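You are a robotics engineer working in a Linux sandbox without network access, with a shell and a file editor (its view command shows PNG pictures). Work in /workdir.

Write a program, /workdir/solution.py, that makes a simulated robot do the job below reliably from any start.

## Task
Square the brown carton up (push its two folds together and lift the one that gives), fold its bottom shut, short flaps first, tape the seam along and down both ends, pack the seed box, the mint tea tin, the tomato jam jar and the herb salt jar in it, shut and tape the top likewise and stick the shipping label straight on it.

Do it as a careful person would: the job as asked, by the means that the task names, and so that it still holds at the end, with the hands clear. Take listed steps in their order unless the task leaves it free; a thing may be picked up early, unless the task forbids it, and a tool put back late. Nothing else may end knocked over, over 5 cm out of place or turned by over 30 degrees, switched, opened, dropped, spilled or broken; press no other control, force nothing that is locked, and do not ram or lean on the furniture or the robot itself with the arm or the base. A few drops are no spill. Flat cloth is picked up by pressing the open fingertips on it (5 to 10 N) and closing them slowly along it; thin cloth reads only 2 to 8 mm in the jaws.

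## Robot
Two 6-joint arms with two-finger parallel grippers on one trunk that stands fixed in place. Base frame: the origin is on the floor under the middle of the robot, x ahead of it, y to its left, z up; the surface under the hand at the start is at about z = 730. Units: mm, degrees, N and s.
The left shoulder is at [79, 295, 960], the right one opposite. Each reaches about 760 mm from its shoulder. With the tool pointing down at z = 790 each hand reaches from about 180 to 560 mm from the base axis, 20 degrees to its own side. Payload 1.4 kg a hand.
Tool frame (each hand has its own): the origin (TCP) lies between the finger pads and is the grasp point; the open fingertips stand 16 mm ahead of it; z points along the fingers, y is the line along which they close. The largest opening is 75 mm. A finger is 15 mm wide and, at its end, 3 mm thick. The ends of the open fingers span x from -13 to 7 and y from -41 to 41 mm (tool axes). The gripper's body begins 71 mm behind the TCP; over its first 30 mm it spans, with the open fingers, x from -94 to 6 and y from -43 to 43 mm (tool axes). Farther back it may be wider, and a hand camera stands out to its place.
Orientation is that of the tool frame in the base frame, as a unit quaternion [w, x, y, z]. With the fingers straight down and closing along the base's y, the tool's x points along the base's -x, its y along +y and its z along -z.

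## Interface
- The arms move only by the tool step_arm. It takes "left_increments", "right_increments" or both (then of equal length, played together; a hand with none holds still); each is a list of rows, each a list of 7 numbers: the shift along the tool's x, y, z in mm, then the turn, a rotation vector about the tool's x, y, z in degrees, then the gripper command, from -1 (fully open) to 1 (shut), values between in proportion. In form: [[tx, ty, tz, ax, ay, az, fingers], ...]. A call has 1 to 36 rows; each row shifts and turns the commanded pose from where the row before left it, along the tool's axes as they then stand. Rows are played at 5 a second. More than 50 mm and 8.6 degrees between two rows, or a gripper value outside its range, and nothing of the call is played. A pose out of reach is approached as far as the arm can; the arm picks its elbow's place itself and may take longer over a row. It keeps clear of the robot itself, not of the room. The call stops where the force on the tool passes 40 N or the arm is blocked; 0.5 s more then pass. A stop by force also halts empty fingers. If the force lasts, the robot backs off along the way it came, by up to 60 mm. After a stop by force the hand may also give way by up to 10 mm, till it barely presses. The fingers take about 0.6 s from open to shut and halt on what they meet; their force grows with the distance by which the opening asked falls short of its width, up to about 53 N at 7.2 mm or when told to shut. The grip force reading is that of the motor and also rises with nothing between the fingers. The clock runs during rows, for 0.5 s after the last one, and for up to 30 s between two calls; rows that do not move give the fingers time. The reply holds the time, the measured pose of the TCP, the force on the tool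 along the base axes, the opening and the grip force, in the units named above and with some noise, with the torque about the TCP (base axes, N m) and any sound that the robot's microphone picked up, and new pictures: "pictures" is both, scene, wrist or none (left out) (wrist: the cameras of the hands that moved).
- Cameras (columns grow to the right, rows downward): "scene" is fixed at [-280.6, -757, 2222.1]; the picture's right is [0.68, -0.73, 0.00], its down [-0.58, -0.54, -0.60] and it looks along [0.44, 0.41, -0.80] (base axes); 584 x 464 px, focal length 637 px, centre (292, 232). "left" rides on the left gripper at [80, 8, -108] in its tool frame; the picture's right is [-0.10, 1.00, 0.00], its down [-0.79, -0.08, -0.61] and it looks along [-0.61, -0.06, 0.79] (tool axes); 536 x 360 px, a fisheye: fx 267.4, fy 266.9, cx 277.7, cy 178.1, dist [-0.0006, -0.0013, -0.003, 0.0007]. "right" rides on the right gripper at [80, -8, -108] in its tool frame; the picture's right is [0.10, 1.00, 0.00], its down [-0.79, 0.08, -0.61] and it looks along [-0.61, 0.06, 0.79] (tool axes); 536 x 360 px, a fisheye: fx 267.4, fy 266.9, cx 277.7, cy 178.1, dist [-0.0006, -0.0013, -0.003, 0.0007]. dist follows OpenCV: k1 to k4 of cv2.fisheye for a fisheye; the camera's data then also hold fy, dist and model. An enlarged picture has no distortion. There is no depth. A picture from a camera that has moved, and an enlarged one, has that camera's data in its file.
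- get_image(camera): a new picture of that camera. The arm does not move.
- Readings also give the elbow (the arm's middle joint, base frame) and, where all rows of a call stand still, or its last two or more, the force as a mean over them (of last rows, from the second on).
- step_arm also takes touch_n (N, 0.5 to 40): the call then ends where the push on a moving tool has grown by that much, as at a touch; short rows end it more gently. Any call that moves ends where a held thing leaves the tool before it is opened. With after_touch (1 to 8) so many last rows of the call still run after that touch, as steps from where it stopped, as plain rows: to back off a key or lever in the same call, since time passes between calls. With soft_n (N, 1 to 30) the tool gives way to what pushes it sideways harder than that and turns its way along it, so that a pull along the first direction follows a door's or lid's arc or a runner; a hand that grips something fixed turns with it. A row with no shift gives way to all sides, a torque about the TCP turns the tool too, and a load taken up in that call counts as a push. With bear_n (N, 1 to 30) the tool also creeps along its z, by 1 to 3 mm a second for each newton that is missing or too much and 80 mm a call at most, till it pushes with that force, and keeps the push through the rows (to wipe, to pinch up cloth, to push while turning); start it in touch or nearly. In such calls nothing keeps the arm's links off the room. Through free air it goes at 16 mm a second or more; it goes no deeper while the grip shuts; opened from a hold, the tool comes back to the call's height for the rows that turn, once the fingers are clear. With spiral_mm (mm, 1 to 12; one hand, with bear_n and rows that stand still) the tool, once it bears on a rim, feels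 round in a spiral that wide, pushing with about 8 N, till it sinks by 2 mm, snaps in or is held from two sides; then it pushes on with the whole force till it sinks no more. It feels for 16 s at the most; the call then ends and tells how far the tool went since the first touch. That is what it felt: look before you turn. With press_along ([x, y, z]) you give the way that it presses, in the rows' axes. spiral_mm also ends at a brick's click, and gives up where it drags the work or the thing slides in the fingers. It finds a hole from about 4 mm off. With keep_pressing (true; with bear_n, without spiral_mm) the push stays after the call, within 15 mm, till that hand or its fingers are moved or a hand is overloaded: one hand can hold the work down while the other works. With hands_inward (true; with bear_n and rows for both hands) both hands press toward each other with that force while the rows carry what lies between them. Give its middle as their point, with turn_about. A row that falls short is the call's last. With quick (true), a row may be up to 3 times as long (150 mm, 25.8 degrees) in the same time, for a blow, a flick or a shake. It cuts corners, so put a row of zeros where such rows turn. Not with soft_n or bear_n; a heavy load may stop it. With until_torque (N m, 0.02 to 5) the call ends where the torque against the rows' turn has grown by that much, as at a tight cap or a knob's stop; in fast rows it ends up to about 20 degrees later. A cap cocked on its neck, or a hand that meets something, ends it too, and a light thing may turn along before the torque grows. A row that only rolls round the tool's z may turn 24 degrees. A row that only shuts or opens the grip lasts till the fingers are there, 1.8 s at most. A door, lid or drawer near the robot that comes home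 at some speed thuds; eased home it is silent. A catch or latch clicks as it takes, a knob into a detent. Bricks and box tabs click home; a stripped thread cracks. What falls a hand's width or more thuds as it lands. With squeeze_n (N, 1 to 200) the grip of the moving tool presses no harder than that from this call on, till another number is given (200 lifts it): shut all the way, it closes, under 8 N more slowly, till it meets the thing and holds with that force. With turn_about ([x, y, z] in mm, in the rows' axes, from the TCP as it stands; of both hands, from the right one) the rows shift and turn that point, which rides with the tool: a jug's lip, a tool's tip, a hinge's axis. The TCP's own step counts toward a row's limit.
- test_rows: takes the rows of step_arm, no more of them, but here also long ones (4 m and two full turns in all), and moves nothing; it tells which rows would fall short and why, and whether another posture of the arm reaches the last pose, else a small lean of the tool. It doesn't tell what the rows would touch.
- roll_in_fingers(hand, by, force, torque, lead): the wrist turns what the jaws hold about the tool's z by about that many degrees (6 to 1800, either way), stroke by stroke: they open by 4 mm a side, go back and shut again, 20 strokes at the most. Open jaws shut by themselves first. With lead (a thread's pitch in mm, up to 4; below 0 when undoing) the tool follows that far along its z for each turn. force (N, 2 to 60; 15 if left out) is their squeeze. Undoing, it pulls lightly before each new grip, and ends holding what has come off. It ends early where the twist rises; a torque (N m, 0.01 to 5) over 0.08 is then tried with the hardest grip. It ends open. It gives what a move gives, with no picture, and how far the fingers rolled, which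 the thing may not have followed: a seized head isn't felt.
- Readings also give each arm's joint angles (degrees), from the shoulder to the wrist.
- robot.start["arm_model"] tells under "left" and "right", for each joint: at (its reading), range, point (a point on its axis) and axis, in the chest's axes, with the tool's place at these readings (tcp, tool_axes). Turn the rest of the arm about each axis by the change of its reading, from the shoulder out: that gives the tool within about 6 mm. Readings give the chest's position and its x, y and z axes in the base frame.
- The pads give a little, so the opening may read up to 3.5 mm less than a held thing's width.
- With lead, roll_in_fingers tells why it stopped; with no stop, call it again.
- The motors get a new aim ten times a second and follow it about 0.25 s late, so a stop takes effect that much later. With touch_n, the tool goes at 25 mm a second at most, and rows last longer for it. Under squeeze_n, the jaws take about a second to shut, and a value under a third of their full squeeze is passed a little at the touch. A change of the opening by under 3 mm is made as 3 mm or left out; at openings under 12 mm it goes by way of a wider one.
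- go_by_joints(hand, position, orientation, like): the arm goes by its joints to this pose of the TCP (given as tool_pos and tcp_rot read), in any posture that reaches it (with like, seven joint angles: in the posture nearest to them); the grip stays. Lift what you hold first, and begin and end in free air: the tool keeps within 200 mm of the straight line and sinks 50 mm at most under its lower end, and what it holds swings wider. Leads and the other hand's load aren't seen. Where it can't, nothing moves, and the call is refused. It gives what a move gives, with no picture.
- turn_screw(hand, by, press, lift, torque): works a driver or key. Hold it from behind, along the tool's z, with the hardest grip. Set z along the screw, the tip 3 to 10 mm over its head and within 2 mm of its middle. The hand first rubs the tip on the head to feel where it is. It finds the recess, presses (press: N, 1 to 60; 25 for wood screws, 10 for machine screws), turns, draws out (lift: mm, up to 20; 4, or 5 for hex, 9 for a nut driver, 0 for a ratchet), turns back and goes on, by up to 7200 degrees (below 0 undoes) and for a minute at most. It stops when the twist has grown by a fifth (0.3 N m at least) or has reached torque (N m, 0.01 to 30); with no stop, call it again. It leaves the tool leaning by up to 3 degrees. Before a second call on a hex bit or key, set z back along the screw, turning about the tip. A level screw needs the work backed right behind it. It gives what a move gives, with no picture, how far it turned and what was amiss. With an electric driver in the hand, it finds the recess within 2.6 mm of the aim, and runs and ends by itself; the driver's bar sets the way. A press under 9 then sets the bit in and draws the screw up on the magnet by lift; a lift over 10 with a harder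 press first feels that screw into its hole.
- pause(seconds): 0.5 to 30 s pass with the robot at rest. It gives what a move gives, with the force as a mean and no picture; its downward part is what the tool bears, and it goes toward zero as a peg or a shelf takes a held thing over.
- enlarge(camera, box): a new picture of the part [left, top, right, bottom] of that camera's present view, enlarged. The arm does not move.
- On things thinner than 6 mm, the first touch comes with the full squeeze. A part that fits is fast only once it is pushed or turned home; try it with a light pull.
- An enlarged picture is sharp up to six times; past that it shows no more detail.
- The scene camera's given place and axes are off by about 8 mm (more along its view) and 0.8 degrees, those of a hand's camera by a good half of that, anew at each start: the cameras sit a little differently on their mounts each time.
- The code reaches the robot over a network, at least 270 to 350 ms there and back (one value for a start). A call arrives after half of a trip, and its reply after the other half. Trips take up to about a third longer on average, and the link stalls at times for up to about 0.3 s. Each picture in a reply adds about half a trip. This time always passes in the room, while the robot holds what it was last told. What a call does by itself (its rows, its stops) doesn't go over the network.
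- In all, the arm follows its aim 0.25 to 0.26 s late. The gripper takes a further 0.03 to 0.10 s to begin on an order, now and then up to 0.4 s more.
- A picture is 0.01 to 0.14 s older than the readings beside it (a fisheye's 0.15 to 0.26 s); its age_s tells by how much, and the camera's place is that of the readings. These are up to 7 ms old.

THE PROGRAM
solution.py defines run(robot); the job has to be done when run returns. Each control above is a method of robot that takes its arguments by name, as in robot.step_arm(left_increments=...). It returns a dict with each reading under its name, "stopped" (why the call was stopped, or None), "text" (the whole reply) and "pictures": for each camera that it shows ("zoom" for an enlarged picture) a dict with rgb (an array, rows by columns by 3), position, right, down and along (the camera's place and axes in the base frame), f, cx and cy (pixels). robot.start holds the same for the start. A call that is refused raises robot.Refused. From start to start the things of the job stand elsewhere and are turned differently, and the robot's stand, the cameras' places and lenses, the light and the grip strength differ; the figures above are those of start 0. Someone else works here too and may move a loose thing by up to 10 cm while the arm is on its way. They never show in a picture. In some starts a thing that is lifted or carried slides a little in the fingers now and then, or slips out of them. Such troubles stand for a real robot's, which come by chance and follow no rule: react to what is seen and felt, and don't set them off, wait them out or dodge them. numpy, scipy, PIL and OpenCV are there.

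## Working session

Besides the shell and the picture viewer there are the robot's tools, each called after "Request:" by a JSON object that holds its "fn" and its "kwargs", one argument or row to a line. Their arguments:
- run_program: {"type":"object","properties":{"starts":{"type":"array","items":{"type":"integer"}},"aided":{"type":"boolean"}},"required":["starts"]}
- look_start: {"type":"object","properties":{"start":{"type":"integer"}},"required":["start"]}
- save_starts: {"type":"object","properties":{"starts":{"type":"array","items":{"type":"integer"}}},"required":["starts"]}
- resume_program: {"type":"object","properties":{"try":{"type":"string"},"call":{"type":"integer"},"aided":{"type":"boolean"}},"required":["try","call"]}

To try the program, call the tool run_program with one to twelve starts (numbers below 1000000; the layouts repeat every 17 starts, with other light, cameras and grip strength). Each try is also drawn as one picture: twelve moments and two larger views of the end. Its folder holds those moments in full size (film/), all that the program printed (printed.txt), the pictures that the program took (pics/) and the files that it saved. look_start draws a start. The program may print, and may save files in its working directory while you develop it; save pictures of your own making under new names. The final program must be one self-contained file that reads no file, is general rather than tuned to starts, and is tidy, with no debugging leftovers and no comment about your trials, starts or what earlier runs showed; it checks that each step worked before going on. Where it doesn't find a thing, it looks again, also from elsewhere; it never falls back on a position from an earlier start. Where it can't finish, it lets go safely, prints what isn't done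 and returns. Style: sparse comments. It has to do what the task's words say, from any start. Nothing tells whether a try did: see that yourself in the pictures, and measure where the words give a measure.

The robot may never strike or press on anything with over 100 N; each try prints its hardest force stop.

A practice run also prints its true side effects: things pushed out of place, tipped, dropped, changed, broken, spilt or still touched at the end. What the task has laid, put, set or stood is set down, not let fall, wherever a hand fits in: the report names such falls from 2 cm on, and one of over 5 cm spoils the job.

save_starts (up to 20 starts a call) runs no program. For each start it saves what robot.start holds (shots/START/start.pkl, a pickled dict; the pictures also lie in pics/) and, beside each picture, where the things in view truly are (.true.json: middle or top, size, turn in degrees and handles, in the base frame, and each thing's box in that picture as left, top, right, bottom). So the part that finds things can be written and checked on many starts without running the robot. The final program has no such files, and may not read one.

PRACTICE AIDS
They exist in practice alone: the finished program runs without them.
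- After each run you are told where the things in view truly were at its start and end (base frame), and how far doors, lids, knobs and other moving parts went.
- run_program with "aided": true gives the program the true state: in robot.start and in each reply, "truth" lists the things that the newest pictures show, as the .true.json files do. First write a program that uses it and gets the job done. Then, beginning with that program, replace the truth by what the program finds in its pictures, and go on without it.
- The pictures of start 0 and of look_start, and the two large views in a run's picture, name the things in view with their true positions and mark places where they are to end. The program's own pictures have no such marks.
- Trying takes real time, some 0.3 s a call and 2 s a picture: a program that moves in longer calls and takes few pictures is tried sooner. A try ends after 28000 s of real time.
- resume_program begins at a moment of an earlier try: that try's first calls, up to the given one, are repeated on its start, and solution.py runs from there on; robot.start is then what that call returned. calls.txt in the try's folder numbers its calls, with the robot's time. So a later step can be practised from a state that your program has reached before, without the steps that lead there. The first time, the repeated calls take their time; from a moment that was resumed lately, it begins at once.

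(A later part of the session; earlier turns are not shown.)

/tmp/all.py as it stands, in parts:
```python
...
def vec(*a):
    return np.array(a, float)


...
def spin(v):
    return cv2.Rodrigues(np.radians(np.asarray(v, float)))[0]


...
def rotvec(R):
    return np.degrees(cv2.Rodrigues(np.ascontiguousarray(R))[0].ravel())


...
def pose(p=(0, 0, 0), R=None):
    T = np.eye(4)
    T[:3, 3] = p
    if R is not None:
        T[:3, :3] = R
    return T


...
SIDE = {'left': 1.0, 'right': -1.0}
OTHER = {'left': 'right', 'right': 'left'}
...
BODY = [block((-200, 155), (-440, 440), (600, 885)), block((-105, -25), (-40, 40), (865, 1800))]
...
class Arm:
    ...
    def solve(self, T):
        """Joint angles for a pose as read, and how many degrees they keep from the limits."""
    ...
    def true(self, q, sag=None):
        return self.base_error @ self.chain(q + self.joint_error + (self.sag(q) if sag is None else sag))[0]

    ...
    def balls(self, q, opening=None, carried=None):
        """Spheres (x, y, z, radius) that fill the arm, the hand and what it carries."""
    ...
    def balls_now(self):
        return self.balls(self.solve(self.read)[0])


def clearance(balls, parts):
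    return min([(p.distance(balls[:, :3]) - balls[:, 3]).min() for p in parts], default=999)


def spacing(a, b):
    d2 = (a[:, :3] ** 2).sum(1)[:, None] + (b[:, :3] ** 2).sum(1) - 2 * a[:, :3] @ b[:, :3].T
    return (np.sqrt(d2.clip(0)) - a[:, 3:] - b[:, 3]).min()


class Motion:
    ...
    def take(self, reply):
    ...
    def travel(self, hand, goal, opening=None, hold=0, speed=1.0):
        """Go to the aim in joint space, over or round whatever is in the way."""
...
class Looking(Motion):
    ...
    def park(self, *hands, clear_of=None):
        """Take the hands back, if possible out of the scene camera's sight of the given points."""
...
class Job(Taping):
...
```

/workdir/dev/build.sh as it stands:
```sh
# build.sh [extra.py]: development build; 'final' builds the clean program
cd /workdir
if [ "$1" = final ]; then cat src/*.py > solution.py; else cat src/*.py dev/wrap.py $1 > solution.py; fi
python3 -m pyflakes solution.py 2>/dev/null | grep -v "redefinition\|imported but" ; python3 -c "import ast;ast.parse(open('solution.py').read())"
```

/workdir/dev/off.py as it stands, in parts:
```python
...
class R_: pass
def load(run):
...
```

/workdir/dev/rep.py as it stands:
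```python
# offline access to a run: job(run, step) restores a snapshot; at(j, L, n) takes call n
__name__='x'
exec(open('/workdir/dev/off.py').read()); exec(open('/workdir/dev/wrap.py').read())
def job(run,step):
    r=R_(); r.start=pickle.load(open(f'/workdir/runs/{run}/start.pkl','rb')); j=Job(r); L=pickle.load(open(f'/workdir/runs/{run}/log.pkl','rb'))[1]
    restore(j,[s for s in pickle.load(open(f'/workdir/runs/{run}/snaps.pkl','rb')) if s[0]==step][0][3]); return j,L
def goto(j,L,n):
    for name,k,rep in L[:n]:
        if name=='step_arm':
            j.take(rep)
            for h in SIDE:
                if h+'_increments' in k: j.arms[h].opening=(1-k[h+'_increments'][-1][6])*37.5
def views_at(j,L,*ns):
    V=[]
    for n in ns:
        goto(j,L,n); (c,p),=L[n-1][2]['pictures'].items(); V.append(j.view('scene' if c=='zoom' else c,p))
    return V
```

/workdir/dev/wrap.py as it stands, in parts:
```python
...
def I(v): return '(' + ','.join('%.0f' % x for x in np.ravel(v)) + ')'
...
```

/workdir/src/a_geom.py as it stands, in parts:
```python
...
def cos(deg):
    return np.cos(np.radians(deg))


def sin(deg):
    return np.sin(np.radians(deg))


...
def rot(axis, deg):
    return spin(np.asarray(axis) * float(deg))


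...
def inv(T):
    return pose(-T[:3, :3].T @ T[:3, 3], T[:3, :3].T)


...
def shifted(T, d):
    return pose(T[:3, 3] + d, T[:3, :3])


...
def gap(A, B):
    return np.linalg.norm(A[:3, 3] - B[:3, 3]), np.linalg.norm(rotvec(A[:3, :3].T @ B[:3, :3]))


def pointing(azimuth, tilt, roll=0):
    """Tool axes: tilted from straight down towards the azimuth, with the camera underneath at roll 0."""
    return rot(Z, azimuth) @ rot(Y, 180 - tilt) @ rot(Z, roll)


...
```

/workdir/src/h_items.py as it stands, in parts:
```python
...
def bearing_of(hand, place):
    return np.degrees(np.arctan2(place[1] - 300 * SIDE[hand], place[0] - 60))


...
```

```bash
cd /workdir; cat > /tmp/td.py <<'E'
exec(open('/workdir/dev/rep.py').read())
for run in ('064_start8','064_start0'):
    j,L=job(run,4); j.take(j.robot.start); cmd={h:j.arms[h].read for h in SIDE}; D={h:[] for h in SIDE}
    for i,(n,k,rep) in enumerate(L,1):
        if n!='step_arm': continue
        j.take(rep)
        for h,a in j.arms.items():
            if h+'_increments' not in k: continue
            for row in k[h+'_increments']: cmd[h]=cmd[h]@pose(row[:3],spin(vec(*row[3:6])))
            if rep['stopped'] or any(l.startswith(h) and 'short by' in l for l in rep['text'].splitlines()): cmd[h]=a.read
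            qc,qr=a.solve(cmd[h])[0],a.solve(a.read)[0]; qq=np.array(rep[h+'_joint angles'])
            D[h].append([i,*(qc-qr),*qr,len(k[h+'_increments'])])
            if h=='right' and run=='064_start8' and i in (229,234,237): print(i,qr,qq,qc)
    for h in SIDE:
        d=np.array(D[h]); print(run,h,'median',np.median(d[:,1:7],0).round(2),'mad',np.median(abs(d[:,1:7]),0).round(2))
        print('  ',*['%d:%.1f,%.1f'%(r[0],r[2],r[3]) for r in d if abs(r[2])>1 or abs(r[3])>1.3])
E
python3 /tmp/td.py
```

```text
229 [  8.9 -10.6 127.6 -26.5  61.1  -7.5] [  9.  -10.6   0.  127.6 -26.4  61.2  -7.5] [  9.7 -10.7 128.1 -24.1  62.   -9.7]
234 [ 67.6  -7.9 136.6 -38.4 119.1 -47.2] [ 67.6  -7.8   0.  136.5 -38.3 119.1 -47.2] [ 68.2  -6.  137.1 -41.1 120.4 -47. ]
237 [ 75.7   7.4 138.3 -55.  128.6 -53. ] [ 75.7   7.4   0.  138.4 -55.1 128.5 -53. ] [ 75.6   9.3 138.7 -58.6 131.5 -60.1]
064_start8 left median [-0.1  0.2 -0.8  1.7  0.6 -0.1] mad [0.2 0.5 0.8 2.3 1.  0.7]
   27:1.1,-1.8 76:-0.5,1.5 95:0.1,-3.2 116:0.2,-2.4 127:2.2,-2.9 128:2.3,-2.8 129:1.9,-2.6 130:3.0,-4.6 131:2.5,-3.5 132:2.3,-4.6 133:0.3,-2.9 137:2.2,-3.7 140:1.4,-2.8 141:1.4,-2.1 142:1.8,-1.4 143:1.1,-1.9 144:1.5,-2.6 145:0.1,-2.7 149:3.4,-4.6 152:0.8,-1.9 153:1.2,-2.6 155:1.2,-2.6 157:0.4,-1.7 169:-2.2,0.4 171:-1.1,-1.4 181:-1.1,0.0 185:-1.3,-2.0 187:0.5,-2.8 196:0.4,-1.4 199:-0.1,-2.1 222:2.7,-3.9 223:1.9,-1.2 224:2.2,-0.5 230:2.0,-3.4 231:1.1,-1.6 233:1.0,-1.1 241:1.6,-3.5 242:0.3,-2.4 258:0.5,-2.0 262:-0.2,-1.3 264:0.1,-1.3 265:0.5,-2.8 279:0.3,-2.3 284:2.2,-3.0 285:1.8,-2.1 286:1.4,-2.0 287:2.3,-4.7 288:1.0,-3.1 293:-0.3,-1.7 295:-0.6,-1.5 297:1.8,-3.9 302:-1.0,-1.6 303:-1.4,-0.8 304:-1.7,-0.3 306:-1.8,0.5 308:-1.8,0.4 309:-1.7,-0.8 310:0.7,-3.3 328:1.2,-2.9 330:0.4,-1.6 332:0.5,-3.5 338:1.2,-0.7 339:0.8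,-2.0 340:1.0,-3.5 358:0.6,-1.6 362:0.1,-1.9 363:1.0,-2.2 364:1.0,-1.1 369:0.9,-2.0 370:1.3,-3.5 389:1.0,-1.9 391:0.8,-1.4 392:0.5,-1.4 393:0.8,-2.7 400:0.6,-1.5 401:1.0,-3.8
064_start8 right median [ 0.  -0.1  0.3 -0.6  0.3  0.1] mad [0.3 0.6 0.5 0.9 1.  0.7]
   90:1.1,0.6 94:-1.2,0.4 96:-1.8,1.2 108:1.0,0.5 109:1.1,0.5 110:1.1,0.6 117:-1.7,0.7 134:-1.4,0.5 146:-1.6,0.6 188:-1.2,0.1 200:-1.2,0.5 208:-1.9,0.5 213:-1.3,0.4 214:-1.6,0.8 219:-1.1,-0.9 220:-1.4,0.1 221:-1.6,-0.1 226:-1.4,0.2 227:-1.5,-0.2 234:1.8,0.4 235:1.1,0.5 236:1.6,0.7 237:1.9,0.4 238:1.9,0.5 239:1.3,0.7 249:-1.2,-0.3 250:-1.4,0.7 266:-1.6,1.0 280:-1.4,0.8 289:-1.6,0.9 292:-1.2,0.9 311:-1.8,1.1 314:-0.3,3.9 315:1.7,0.2 317:1.8,0.2 318:1.8,-0.0 319:1.2,-0.3 323:1.3,0.5 325:1.5,0.4 327:-1.1,1.3 341:-1.7,1.3 344:0.5,2.3 345:1.2,1.5 347:1.9,0.2 348:1.9,-0.2 353:1.2,0.4 355:1.2,0.5 356:-0.4,1.4 371:-1.3,1.3 375:1.2,-4.2 377:1.4,-3.1 378:1.1,-2.9 379:0.8,-3.6 381:-1.2,1.5 387:-1.2,1.9 388:-0.9,1.9 402:-0.8,2.7 410:0.3,-2.6 412:-0.3,1.6 417:-1.0,1.5 418:-1.0,2.7 421:-0.8,1.7 423:-1.2,2.2
064_start0 left median [ 0.1  0.2  0.1 -0.3 -0.1 -0. ] mad [0.2 0.4 0.3 0.7 0.5 0.6]
   21:1.0,-1.4 51:1.0,-0.6 81:1.2,-0.3 82:1.1,-0.3 182:1.6,0.6 200:-1.0,0.8 220:1.8,1.2 256:-0.2,1.5 258:1.8,1.0 276:-0.9,1.3
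064_start0 right median [-0.  -0.3  0.1  0.1  0.  -0.2] mad [0.2 0.4 0.4 0.7 0.6 0.6]
   62:1.0,0.7 64:1.6,-0.2 66:1.1,1.0 67:1.0,1.6 68:1.1,1.3 123:-0.1,1.6 129:-0.4,1.6 166:-1.3,0.6 167:-1.1,0.7 177:-1.2,0.5 185:-1.0,-0.3 216:-1.0,0.1 223:-1.1,-0.3 235:-1.3,0.5 236:-1.0,-0.6 246:0.9,-1.4 268:-1.2,0.1 269:-1.3,0.2 270:-1.6,0.7 271:-1.5,0.8 272:-1.5,0.9 273:-1.7,0.7 274:-1.4,-0.7 284:0.7,-1.5
```

```bash
cd /workdir; cat > /tmp/te.py <<'E'
exec(open('/workdir/dev/rep.py').read())
import re
for run in sys.argv[1:]:
    r=R_(); r.start,L=pickle.load(open(f'/workdir/runs/{run}/log.pkl','rb')); j=Job(r); cmd={h:j.arms[h].read for h in SIDE}; D={h:[] for h in SIDE}
    for i,(n,k,rep) in enumerate(L,1):
        if n!='step_arm': continue
        j.take(rep)
        for h,a in j.arms.items():
            if h+'_increments' not in k: continue
            for row in k[h+'_increments']: cmd[h]=cmd[h]@pose(row[:3],spin(vec(*row[3:6])))
            if rep['stopped'] or any(l.startswith(h) and 'short by' in l for l in rep['text'].splitlines()): cmd[h]=a.read; D[h].append(f'RESET{i}')
            qc=a.solve(cmd[h])[0]
            if abs(qc-vec(-12,-12,100,75,90,0)).max()<5: D[h].append(f'{i}:'+I(a.read[:3,3]-cmd[h][:3,3])+','.join('%.1f'%x for x in rotvec(a.read[:3,:3]@cmd[h][:3,:3].T)))
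    for h in SIDE: print(run,h,*(D[h] if len(D[h])<14 else [d for k,d in enumerate(D[h]) if k%2==0 or 'RES' in d]))
E
python3 /tmp/te.py 064_start8 064_start0 063_start13; grep -l go_by_joints runs/*/calls.txt | tr '\n' ' '
```

```text
064_start8 left 1:(5,0,0)-0.2,-0.3,0.2 RESET91 116:(4,-0,-9)-2.4,-1.2,-0.2 145:(3,0,-11)-2.3,-0.7,-1.2 199:(3,3,-9)-1.9,-0.7,0.2 265:(2,2,-10)-1.6,-0.7,0.1 288:(1,2,-10)-1.7,-1.2,-0.8 340:(-0,2,-12)-1.7,-0.8,0.2 401:(-0,2,-12)-1.5,-0.8,0.3
064_start8 right 16:(1,-2,0)-0.4,-0.5,-0.8 RESET91 122:(3,0,0)2.3,-0.8,-0.3 292:(2,-1,-1)1.4,0.5,-0.0 327:(3,-3,2)0.5,0.2,1.2 357:(1,-4,2)0.4,0.2,1.0 RESET374 388:(7,-0,6)-0.4,-1.0,-0.7 423:(8,-0,6)-0.4,-0.9,-0.6
064_start0 left 1:(3,-1,2)-0.3,-0.4,0.5 34:(1,-0,1)0.2,-0.3,0.7 55:(1,-1,2)-0.2,-0.3,-0.6 74:(3,-2,1)-0.8,-0.5,0.4 91:(2,2,0)-0.2,-0.1,-0.8 103:(3,-1,2)-0.3,-0.6,-0.7 145:(3,1,-1)-0.7,-0.5,0.2 157:(2,2,-1)-0.0,0.0,0.6 200:(6,-1,0)-1.3,-0.5,0.2 238:(5,-1,3)-1.0,-0.5,0.4 276:(3,-1,2)-1.2,-0.0,0.4
064_start0 right 36:(3,-3,-2)0.3,-0.1,0.6 80:(5,-2,-0)-0.6,-0.3,-0.9 287:(3,2,-3)0.4,-0.3,-0.1
063_start13 left 1:(2,-1,0)0.0,-0.4,0.2 RESET31 33:(0,2,2)1.2,-1.1,0.4 RESET54 RESET55 RESET56 58:(0,-1,-1)-0.5,-0.5,0.9 RESET66 RESET67 RESET68 70:(-1,-0,-4)-0.8,-0.3,0.4 100:(-2,-2,-5)-0.7,-0.6,0.4 130:(-2,-2,-5)-0.5,-0.7,-0.1 157:(-2,-2,-4)-0.5,-0.5,-0.4 RESET191 RESET205 221:(1,2,1)0.3,0.3,0.6 276:(2,-1,1)-0.5,0.0,0.2 306:(3,-1,1)-0.5,0.3,-0.2 RESET316 RESET317 RESET319 320:(5,-1,-3)-0.3,-0.4,-1.2
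063_start13 right RESET12 59:(-48,35,8)2.3,0.2,9.1 RESET71 83:(-1,-1,1)-0.4,0.5,0.5 106:(-0,2,2)-0.1,0.0,-0.8 145:(-4,3,0)0.6,1.0,0.8 181:(-3,4,1)0.6,0.9,-0.1 RESET191 195:(1,1,1)-0.1,1.0,-0.1 RESET205 209:(0,2,-1)0.4,-0.8,-0.1 262:(4,-1,-2)-0.4,-1.4,-0.3 294:(5,-1,0)-0.3,-1.5,0.7 RESET333
```

```bash
cd /workdir
grep -l "go_by_joints" runs/*/*.py runs/*/*.txt dev/*.py 2>/dev/null | head; head -3 runs/064_start8/calls.txt | cut -c1-200; tail -3 runs/064_start8/calls.txt | cut -c1-200; python3 - <<'E'
import pickle,glob
for f in sorted(glob.glob('/workdir/runs/0[0-2]*/log.pkl')):
    try: s,L=pickle.load(open(f,'rb'))
    except Exception as e: continue
    G=[i for i,c in enumerate(L) if c[0]=='go_by_joints']
    if G: print(f,len(G)); print(L[G[1]][1], L[G[1]][2]['text'][:1200]); break
s,L=pickle.load(open('/workdir/runs/064_start8/log.pkl','rb')); print(L[90][2]['text'][-700:]); print(L[373][2]['text'][:1500])
E
```

```text
1 4.4 s step_arm
2 7.5 s step_arm
3 7.8 s get_image
421 1204.6 s step_arm
422 1205.1 s get_image
423 1207.6 s step_arm
0.994, 0.061]
right_force: [-0.6, -4.2, 7.5]
right_mean force: [-3.01, -25.45, 15.0]
right_ft_torque: [0.01, 0.0, -0.02]
right_width: 0.0
right_grasp_force: 39.6
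right_joint angles: [-19.2, 49.2, 0.0, 89.1, 34.5, 79.9, -21.0]
right_elbow: [268.0, -372.0, 1132.1]
left joints allow a turn about the tool's z of: [160.0, -80.0]
right joints allow a turn about the tool's z of: [140.0, -100.0]
chest position: [-0.1, 0.2, 959.9]
chest axes: [[1.0, 0.0, 0.0001], [0.0, 1.0, -0.0002], [-0.0001, 0.0002, 1.0]]
stops so far: 1, the hardest at 40 N
stopped in row 4 (left hand): the force on the tool passed its limit at 40 N (the readings are from after the stop); the commanded pose is now the measured one
clock: 1076.1
left_tool_pos: [287.3, 348.6, 1033.3]
left_tcp_rot: [0.151, -0.106, 0.983, -0.004]
left_force: [2.1, 0.9, 0.0]
left_ft_torque: [0.01, 0.02, 0.03]
left_width: 63.2
left_grasp_force: 0.1
left_joint angles: [-13.8, -13.6, 0.0, 103.8, 72.6, 87.3, -1.1]
left_elbow: [19.1, 289.9, 1217.2]
right_tool_pos: [436.6, 73.4, 1004.4]
right_tcp_rot: [-0.153, 0.869, -0.46, 0.094]
right_force: [-1.6, -2.6, 0.8]
right_ft_torque: [0.05, -0.01, -0.04]
right_width: 74.2
right_grasp_force: 0.1
right_joint angles: [51.6, 56.7, 0.0, 17.6, 86.3, 97.3, -73.9]
right_elbow: [209.2, -110.9, 1104.8]
right hand out of reach, approached as far as the arm can: row 33 (row 33: joint 4 at its end (1 is at the shoulder); short by 4.0 mm and 1.0 degrees)
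right joints allow a turn about the tool's z of: [0.0, -40.0]
chest position: [-0.0, 0.1, 959.9]
chest axes: [[1.0, 0.0, 0.0], [0.0, 1.0, 0.0], [0.0, 0.0, 1.0]]
stops so far: 1, the hardest at 40 N
```

```bash
cd /workdir; sed -n 1,60p src/a_geom.py | grep -n "^def \|^import\|^from" | tr '\n' ';'; cat > /tmp/x1.py <<'E'
def quat(R):
    v=np.radians(rotvec(R)); a=np.linalg.norm(v); return [float(np.cos(a/2)),*(np.sin(a/2)*v/max(a,1e-9)).tolist()]
def run(robot):
    j=Job(robot); j.things={}
    def anchor(h,T):
        a=j.arms[h]; t=j.reply['clock']; r0=a.read
        j.take(robot.go_by_joints(hand=h,position=T[:3,3].tolist(),orientation=quat(T[:3,:3]),like=j.reply[h+'_joint angles'])); a.cmd=T
        print('anchor dt%.1f'%(j.reply['clock']-t),'moved',np.round(gap(r0,a.read),1),'off',np.round(gap(T,a.read),1))
    def probe(h,tag):
        a=j.arms[h]; a.slack=np.zeros(6)
        for q in ((10,10,90,50,80,20),(-12,-12,100,75,90,0)): j.travel(h,a.true(vec(*q)),hold=4)
        print(tag,I(a.read[:3,3]-a.cmd[:3,3]),rotvec(a.read[:3,:3]@a.cmd[:3,:3].T))
    j.park('right'); probe('left','base')
    for _ in range(3): anchor('left',j.left.read)
    print([l for l in j.reply['text'].splitlines() if not l.startswith(('left_','right_','chest'))])
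    probe('left','after read anchors')
    anchor('left',j.left.cmd@pose((5,5,5),rot(X,2))); anchor('left',j.left.cmd); probe('left','after cmd anchors')
    rng=np.random.default_rng(1); out=[]
    for h in SIDE:
        a=j.arms[h]; n=0
        while n<55:
            p=rng.uniform((170,-350,740),(330,350,900)); b=bearing_of(h,p)
            T=pose(p,pointing(b+rng.uniform(-60,60),rng.uniform(-10,60),rng.uniform(-100,100))); q,m=a.solve(T); B=a.balls(q)
            c=clearance(B,BODY); U=shifted(T,(40,0,60))
            if m<4 or not -22<c<25 or spacing(B,j.arms[OTHER[h]].balls_now())<50 or a.solve(U)[1]<2: continue
            n+=1; rows=[]; P=a.cmd
            for G in (U,T): S=inv(P)@G; rows.append([*S[:3,3].tolist(),*rotvec(S[:3,:3]).tolist(),0.]); P=G
            try: t=robot.test_rows(**{h+'_increments':rows})['text']
            except Exception as e: t=str(e)
            out.append((h,T,t))
    print(out[0][2][-300:]); pickle.dump(out,open('body.pkl','wb'))
E
sh dev/build.sh /tmp/x1.py
```

```text
2:import itertools;3:from collections import namedtuple;4:from contextlib import suppress;5:from functools import cached_property, partial;7:import cv2;8:import numpy as np;9:from scipy.optimize import least_squares;25:def vec(*a):;29:def unit(v):;34:def cos(deg):;38:def sin(deg):;42:def wrap(deg, period=360):;46:def spin(v):;50:def rot(axis, deg):;54:def rotvec(R):;58:def axes(z, x):;
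```

Request:
{"fn": "run_program", "kwargs": {
  "starts": [13],
  "aided": true
}}

```text
start 13: the program ran to its end; ended at 70 s after 122 calls; force stops 0; side effects: none; picture: runs/065_start13/film.png
truly, at the start (base frame, mm): brown carton middle [255.0, -105.0, 732.0], turned -61.0 degrees; seed box middle [259.0, 257.0, 745.0], turned -159.0 degrees; brown carton inside top [216.0, -127.0, 813.0], turned -61.0 degrees; mint tea tin middle [321.0, 99.0, 762.0], turned -31.0 degrees; tomato jam jar middle [213.0, 96.0, 761.0], turned -127.0 degrees; herb salt jar middle [389.0, 279.0, 759.0], turned 81.0 degrees; shipping label middle [452.0, 114.0, 805.0], turned -80.0 degrees; brown carton left top flap middle [315.0, -32.0, 738.0], turned to 0.0 degrees (shut 90.0, open 0.0); brown carton front top flap middle [335.0, -61.0, 732.0], turned to 0.0 degrees (shut 90.0, open 0.0); brown carton left wall middle [238.0, -74.0, 738.0], turned to 2.0 degrees (shut 90.0, open 0.0); label feeder middle [478.0, 118.0, 767.0], turned -80.0 degrees; brown carton back top flap middle [413.0, -201.0, 741.0], turned to 0.0 degrees (shut 90.0, open 0.0); brown carton back wall middle [333.0, -245.0, 741.0], turned to 178.0 degrees (shut 90.0, open 0.0); brown carton left bottom flap middle [162.0, -117.0, 738.0], turned to 0.0 degrees (shut 90.0, open 0.0); brown carton front bottom flap middle [175.0, -149.0, 732.0], turned to 0.0 degrees (shut 90.0, open 0.0); brown carton back bottom flap middle [253.0, -289.0, 741.0], turned to 0.0 degrees (shut 90.0, open 0.0)
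truly, at the end (base frame, mm): brown carton middle [255.0, -105.0, 732.0], turned -61.0 degrees; seed box middle [259.0, 257.0, 745.0], turned -159.0 degrees; brown carton inside top [216.0, -127.0, 813.0], turned -61.0 degrees; mint tea tin middle [321.0, 99.0, 762.0], turned -31.0 degrees; tomato jam jar middle [213.0, 96.0, 761.0], turned -127.0 degrees; herb salt jar middle [389.0, 279.0, 759.0], turned 81.0 degrees; shipping label middle [452.0, 114.0, 805.0], turned -80.0 degrees; brown carton back bottom flap middle [253.0, -289.0, 741.0], turned to 0.0 degrees (shut 90.0, open 0.0); brown carton back wall middle [333.0, -245.0, 741.0], turned to 178.0 degrees (shut 90.0, open 0.0); red tape gun middle [345.0, -527.0, 759.0], turned 22.0 degrees; brown carton back top flap middle [413.0, -201.0, 741.0], turned to 0.0 degrees (shut 90.0, open 0.0); wooden tray middle [330.0, 546.0, 747.0], turned -90.0 degrees; brown carton front bottom flap middle [175.0, -149.0, 732.0], turned to 0.0 degrees (shut 90.0, open 0.0); brown carton left bottom flap middle [162.0, -117.0, 738.0], turned to 0.0 degrees (shut 90.0, open 0.0); label feeder middle [478.0, 118.0, 767.0], turned -80.0 degrees; brown carton left wall middle [238.0, -74.0, 738.0], turned to 2.0 degrees (shut 90.0, open 0.0)
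truly, parts that move: brown carton left top flap turns from 90 (shut) to 0 (open) degrees: 0 at the start, 0 to 0 on the way, 0 at the end; brown carton front top flap turns from 90 (shut) to 0 (open) degrees: 0 at the start, 0 to 0 on the way, 0 at the end; brown carton left wall turns from 90 (shut) to 0 (open) degrees: 2 at the start, 2 to 2 on the way, 2 at the end; brown carton back top flap turns from 90 (shut) to 0 (open) degrees: 0 at the start, 0 to 0 on the way, 0 at the end; brown carton back wall turns from 90 (shut) to 0 (open) degrees: 178 at the start, 178 to 178 on the way, 178 at the end; brown carton left bottom flap turns from 90 (shut) to 0 (open) degrees: 0 at the start, 0 to 0 on the way, 0 at the end; brown carton front bottom flap turns from 90 (shut) to 0 (open) degrees: 0 at the start, 0 to 0 on the way, 0 at the end; brown carton back bottom flap turns from 90 (shut) to 0 (open) degrees: 0 at the start, 0 to 0 on the way, 0 at the end
base (3,-2,0) [-0.5 -0.4  0.2]
anchor dt1.1 moved [0.5 0.1] off [0.5 0.1]
anchor dt1.1 moved [0.4 0.1] off [0.4 0.1]
anchor dt1.0 moved [0.2 0. ] off [0.2 0. ]
['clock: 12.6']
after read anchors (2,-1,0) [-0.6 -0.4  0.2]
anchor dt1.1 moved [11.6  1.1] off [2.5 1.5]
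anchor dt1.0 moved [0.6 0.5] off [2.1 0.9]
after cmd anchors (3,-1,-0) [-0.4 -0.6  0.2]
every row is in reach
```

```bash
cd /workdir; wc -l src/*.py; cat src/b_arm.py
```

```text
   164 src/a_geom.py
   273 src/b_arm.py
   279 src/c_vision.py
    78 src/d_shapes.py
   213 src/e_look.py
   176 src/f_poses.py
   113 src/g_plan.py
   238 src/h_items.py
   259 src/i_carton.py
   200 src/j_tape.py
    99 src/k_job.py
  2092 total
# ---------------------------------------------------------------- arms

SIDE = {'left': 1.0, 'right': -1.0}
OTHER = {'left': 'right', 'right': 'left'}
Q_LOW, Q_HIGH = vec(-148, -88, 2, -88, 2, -118), vec(173, 118, 175, 88, 178, 118)
JOINT_STIFFNESS = vec(250, 400, 250, 20, 15, 9)  # N m per radian
FRICTION = vec(0.1, 0.22, 0.2, 0.5, 0.55, 0.55)  # degrees by which the joints stay behind
SAG = vec(0, 2.1, 0, 3.9, 13, 0)  # degrees that the readings miss, per metre of the hand's lever
TIP = vec(0, 0, 16)
BODY = [block((-200, 155), (-440, 440), (600, 885)), block((-105, -25), (-40, 40), (865, 1800))]

# A tool pose, and the force that the tool is to exert at one of its points.
Aim = namedtuple('Aim', 'T force at', defaults=((0, 0, 0), (0, 0, 0)))


def touch(F, place, R, point=TIP, force=(0, 0, 0)):
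    """Bring a point of the tool to a place; place, tool axes and force are given in the frame F."""
    return Aim(F @ pose(vec(*place) - R @ point, R), F[:3, :3] @ force, point)


def beads(a, b, radius):
    n = int(np.linalg.norm(np.subtract(b, a)) / radius) + 2
    return np.c_[np.linspace(a, b, n), np.full(n, radius)]


def balls_at(T, balls):
    return np.c_[apply(T, balls[:, :3]), balls[:, 3]]


EMPTY = np.zeros((0, 4))
FINGER = np.array([(3, 12, 4), (-4, 12, 4), (1, 2, 6), (-10, 0, 5), (-1, -12, 8), (-18, -12, 7), (-3, -30, 11),
                   (-22, -28, 10), (-38, -30, 8), (-6, -52, 13), (-30, -50, 13), (-55, -50, 12), (-84, -58, 11)], float)
PALM = np.vstack([beads((-8, y, -77), (-80, y, -77), 16) for y in (-29, 0, 29)]
                 + [beads((-44, 0, -100), (-44, 0, -166), 31), beads((-10, 0, -137), (70, 0, -128), 9), [(87, 0, -120, 19)]])
WRIST = np.vstack([beads((-74, 0, 0), (-30, 0, 10), 40), beads((0, 0, 0), (0, 0, 68), 32), [(18 * cos(a), 18 * sin(a), 87, 15) for a in range(0, 360, 60)]])


def hand_balls(opening):
    x, z, r = FINGER.T
    return np.vstack([np.c_[x, s * (opening / 2 + 0.8 * r), z, r] for s in (1, -1)] + [PALM])


class Arm:
    def __init__(self, name):
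        self.name, s = name, SIDE[name]
        self.base = pose((60, 300 * s, 919))
        self.points = np.array([(60, 0, 919), (80, 0, 960), (80, 0, 1224), (325, 0, 1284), (399, 0, 1284), (434, 0, 1284)]) + 300 * s * Y
        self.joint_axes = [-s * Z, Y, Y, Y, s * Z, -s * X]
        self.tool = pose((565.3, 300 * s, 1240), axes(X, -Z))
        self.mount, self.cmd, self.read = pose(), None, None
        self.set_errors(np.zeros(18))
        self.opening, self.last_stop, self.slack = 75.0, np.zeros(6), np.zeros(6)
        self.release()

    def release(self):
        self.load, self.carried = [], EMPTY

    def set_errors(self, e):
        """How the true arm differs from its readings: at the base, in the joints and at the camera."""
        self.errors = np.array(e)
        self.base_error = self.base @ pose(e[:3], spin(e[3:6] - Y)) @ inv(self.base)
        self.joint_error = self.errors[6:12]
        self.camera = shifted(self.mount, e[12:15]) @ pose(R=spin(e[15:18]))

    def chain(self, q):
        R, p, joints = np.eye(3), np.zeros(3), []
        for point, axis, angle in zip(self.points, self.joint_axes, q - vec(0, 0, 90, 0, 90, 0)):
            pivot = R @ point + p
            joints.append((pivot, R @ axis))
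            R = R @ rot(axis, angle)
            p = pivot - R @ point
        return pose(p, R) @ self.tool, joints

    def solve(self, T):
        """Joint angles for a pose as read, and how many degrees they keep from the limits."""
        s, x, z = SIDE[self.name], T[:3, 0], T[:3, 2]
        w = T[:3, 3] - 166.3 * z - 44 * x - vec(60, 300 * s, 960)
        azimuth = np.arctan2(w[1], w[0])
        out, across = vec(np.cos(azimuth), np.sin(azimuth), 0), vec(-np.sin(azimuth), np.cos(azimuth), 0)
        pitch = np.arctan2(-z[2], z @ out)
        pitch += 2 * np.pi * (pitch < -0.75 * np.pi)
        ahead, under = out * np.cos(pitch) - Z * np.sin(pitch), -out * np.sin(pitch) - Z * np.cos(pitch)
        yaw = np.arcsin(np.clip(z @ across, -1, 1))
        roll = np.arctan2(-under @ T[:3, 1], under @ x)
        r, h = (w - 74 * ahead) @ out - 20, (w - 74 * ahead)[2]
        reach = np.hypot(r, h)
        bend = np.arccos(np.clip((reach ** 2 - 264 ** 2 - 252.24 ** 2) / (2 * 264 * 252.24), -1, 1))
        shoulder = np.arctan2(r, h) - np.arctan2(252.24 * np.sin(bend), 264 + 252.24 * np.cos(bend))
        q = np.degrees([-s * azimuth, shoulder, bend, pitch - shoulder - bend, s * yaw, -s * roll]) + vec(0, 0, 13.76, 76.24, 90, 0)
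        return q, min((q - Q_LOW).min(), (Q_HIGH - q).min(), (516 - reach) / 2)

    def torques(self, q, loads):
        T, joints = self.chain(q)
        pivots, directions = map(np.array, zip(*joints))
        return sum((np.cross(apply(T, at) - pivots, f) * directions).sum(1) for f, at in loads) / 1000

    def sag(self, q):
        return SAG * self.torques(q, [(-Z, (-44, 0, -110))])

    def true(self, q, sag=None):
        return self.base_error @ self.chain(q + self.joint_error + (self.sag(q) if sag is None else sag))[0]

    def now(self):
        return self.true(self.solve(self.read)[0])

    def joints_for(self, aim):
        """Joint angles to command so that the soft joints end at the aim, and their margin."""
        aim = aim if isinstance(aim, Aim) else Aim(aim)
        q, margin = self.solve(inv(self.base_error) @ aim.T)
        loads = [(f, at) for f, at in self.load + [aim[1:]] if any(f)]
        q = q - self.joint_error - self.sag(q) + (np.degrees(self.torques(q, loads) / JOINT_STIFFNESS) if loads else 0)
        return q, min(margin + 2, (q - Q_LOW).min(), (Q_HIGH - q).min()) if q[2] > 30 else min(margin, 2)

    def lead(self, q):
        """By how much to aim beyond the next stop q, to make up for friction."""
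        self.slack, self.last_stop = np.clip(self.slack + q - self.last_stop, -FRICTION, FRICTION), q
        return self.slack

    def command(self, aim):
        unloaded = self.joints_for(aim.T if isinstance(aim, Aim) else aim)[0]
        return self.chain(self.joints_for(aim)[0] + self.lead(unloaded))[0]

    def balls(self, q, opening=None, carried=None):
        """Spheres (x, y, z, radius) that fill the arm, the hand and what it carries."""
        T, joints = self.true(q), self.chain(q + self.joint_error)[1]
        p = [pivot for pivot, _ in joints]
        knee = p[3] - 215 * rot(joints[2][1], 13.76) @ unit(p[3] - p[2])
        hand = np.vstack([hand_balls(self.opening if opening is None else opening), self.carried if carried is None else carried])
        wrist = pose(p[4], axes(SIDE[self.name] * joints[4][1], p[4] - p[3]))
        links = np.vstack([beads(p[1] + 0.3 * (p[2] - p[1]), p[2], 40), beads(p[2], knee, 45), beads(knee, p[3], 38), balls_at(wrist, WRIST)])
        return np.vstack([balls_at(self.base_error, links), balls_at(T, hand)])

    def balls_now(self):
        return self.balls(self.solve(self.read)[0])


def clearance(balls, parts):
    return min([(p.distance(balls[:, :3]) - balls[:, 3]).min() for p in parts], default=999)


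def spacing(a, b):
    d2 = (a[:, :3] ** 2).sum(1)[:, None] + (b[:, :3] ** 2).sum(1) - 2 * a[:, :3] @ b[:, :3].T
    return (np.sqrt(d2.clip(0)) - a[:, 3:] - b[:, 3]).min()


class Motion:
    """Moves the arms in true coordinates and keeps track of what stands on the table."""

    def __init__(self, robot):
        self.robot, self.heard, self.things = robot, [], {}
        self.arms = {h: Arm(h) for h in SIDE}
        self.left, self.right = self.arms.values()
        self.take(robot.start)
        for arm in self.arms.values():
            arm.cmd = arm.read

    def take(self, reply):
        self.reply = reply
        for h, arm in self.arms.items():
            w, *v = reply[h + '_tcp_rot']
            arm.read = pose(reply[h + '_tool_pos'], rot(unit(v), 2 * np.degrees(np.arctan2(np.linalg.norm(v), w))))
        for line in reply['text'].splitlines():
            if line.startswith('heard:'):
                self.heard += [sound.strip() for sound in line[6:].split(',')]

    def width(self, hand):
        return self.reply[hand + '_width']

    def force(self, hand):
        return vec(*self.reply.get(hand + '_mean force', self.reply[hand + '_force']))

    def play(self, paths, openings=None, **options):
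        """Play commanded poses, one a row."""
        count = max(map(len, paths.values()))
        for first in range(0, count, 36):
            rows = {h: [] for h in paths}
            for h, i in itertools.product(paths, range(first, min(first + 36, count))):
                arm, T = self.arms[h], paths[h][min(i, len(paths[h]) - 1)]
                if openings and h in openings:
                    arm.opening = openings[h][min(i, len(openings[h]) - 1)]
                mm, deg = gap(arm.cmd, T)
                T = blend(arm.cmd, T, min(1, 49 / max(mm, 1), 8.5 / max(deg, 1)))
                step, arm.cmd = inv(arm.cmd) @ T, T
                rows[h].append([*step[:3, 3].tolist(), *rotvec(step[:3, :3]).tolist(), float(1 - arm.opening / 37.5)])
            self.take(self.robot.step_arm(**{h + '_increments': r for h, r in rows.items()}, **options))
            stopped, text = self.reply['stopped'], self.reply['text']
            if stopped or 'out of reach' in text or 'would meet' in text:
                for h in paths:
                    if stopped or any(line.startswith(h) and 'short by' in line for line in text.splitlines()):
                        self.arms[h].cmd = self.arms[h].read
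                if stopped:
                    raise (Slipped if 'left the tool' in stopped else Trouble)(stopped)

    def tip(self, hand, point=TIP):
        return apply(self.arms[hand].now(), point)

    def move(self, mm=25, deg=6, hold=0, openings=None, **goals):
        """Go through the aims on straight lines, both hands in step."""
        if not goals:
            return
        goals = {h: g if isinstance(g, list) else [g] for h, g in goals.items()}
        paths, now = {h: [] for h in goals}, {h: self.arms[h].cmd for h in goals}
        for k in range(max(map(len, goals.values()))):
            to = {h: self.arms[h].command(g[min(k, len(g) - 1)]) for h, g in goals.items()}
            n = int(np.ceil(max(max(np.divide(gap(now[h], to[h]), (mm, deg))) for h in goals) + 0.01))
            for h in goals:
                paths[h] += [blend(now[h], to[h], (i + 1) / n) for i in range(n)]
            now = to
        self.play({h: p + p[-1:] * hold for h, p in paths.items()}, openings)

    def jaws(self, hand, *openings, hold=3, **options):
        self.play({hand: [self.arms[hand].cmd] * (len(openings) + hold)}, {hand: openings}, **options)

    def rest(self, seconds):
        self.take(self.robot.pause(seconds=seconds))

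    def rise(self, *hands, by=60, mm=20):
        self.move(mm=mm, **{h: shifted(self.arms[h].now(), by * Z) for h in hands})

    def obstacles(self, *but):
        return [p for name, parts in self.things.items() if name not in but for p in parts]

    def room(self, hand, q, parts, other=None, opening=None):
        """The least distance of an arm at these angles from the table, the robot and the parts."""
        balls = self.arms[hand].balls(q, opening)
        least = min((balls[:, 2] - balls[:, 3]).min() - TABLE, clearance(balls, parts + BODY))
        return least if other is None else min(least, spacing(balls, other))

    def travel(self, hand, goal, opening=None, hold=0, speed=1.0):
        """Go to the aim in joint space, over or round whatever is in the way."""
        arm = self.arms[hand]
        arm.opening = arm.opening if opening is None else opening
        parts, other = self.obstacles(), self.arms[OTHER[hand]].balls_now()
        start, end = arm.solve(arm.cmd)[0], arm.joints_for(goal)[0]
        room = lambda q: self.room(hand, q, parts, other)
        need = min(25, room(start) - 3, room(end) - 3)

        def between(a, b, step):
            return list(np.linspace(a, b, int(abs(b - a).max() / step) + 2)[1:])

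        def raised(q, up, back):
            T = shifted(arm.true(q), up * Z + back * unit((arm.base[:3, 3] - arm.true(q)[:3, 3]) * (1, 1, 0)))
            return np.clip(arm.joints_for(T)[0], Q_LOW + 3, Q_HIGH - 3)

        def routes():
            yield []
            for up, back in ((50, 0), (100, 20), (170, 60), (60, 100), (240, 120)):
                a, b = raised(start, up, back), raised(end, up, back)
                yield from ([raised((start + end) / 2, up, back)], [a], [b], [a, b])
            for turn, up in itertools.product((start[0], end[0], 0, -25), (0, 100)):
                home = vec(turn, -15, 90, 70, 90, (start[5] + end[5]) / 2)
                yield [raised(start, up, 0), home, raised(end, up, 0)]

        best = -np.inf, None
        for via in routes():
            stops, least = [start, *via, end], np.inf
            for q in (q for a, b in zip(stops, stops[1:]) for q in between(a, b, 4)):
                least = min(least, room(q))
                if least < best[0]:
                    break
            best = max(best, (least, stops), key=lambda r: r[0])
            if least >= need:
                break
        if best[0] < min(need, 0) - 10:
            raise Trouble(f'the {hand} arm has no free way')
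        stops = [start] + [q + arm.lead(q) for q in best[1][1:]]
        dense = [arm.chain(q)[0] for a, b in zip(stops, stops[1:]) for q in between(a, b, 0.5)]
        length = np.cumsum([max(np.divide(gap(A, B), (40 * speed, 7.5 * speed))) for A, B in zip([arm.cmd] + dense, dense)])
        t = np.linspace(0, 1, int(length[-1] * 1.2) + 3)[1:]
        rows = np.searchsorted(length, length[-1] * (t - 0.35 * sin(360 * t) / np.pi / 2)).clip(max=len(dense) - 1)
        self.play({hand: [dense[i] for i in rows[:-1]] + dense[-1:] * (hold + 1)})
```

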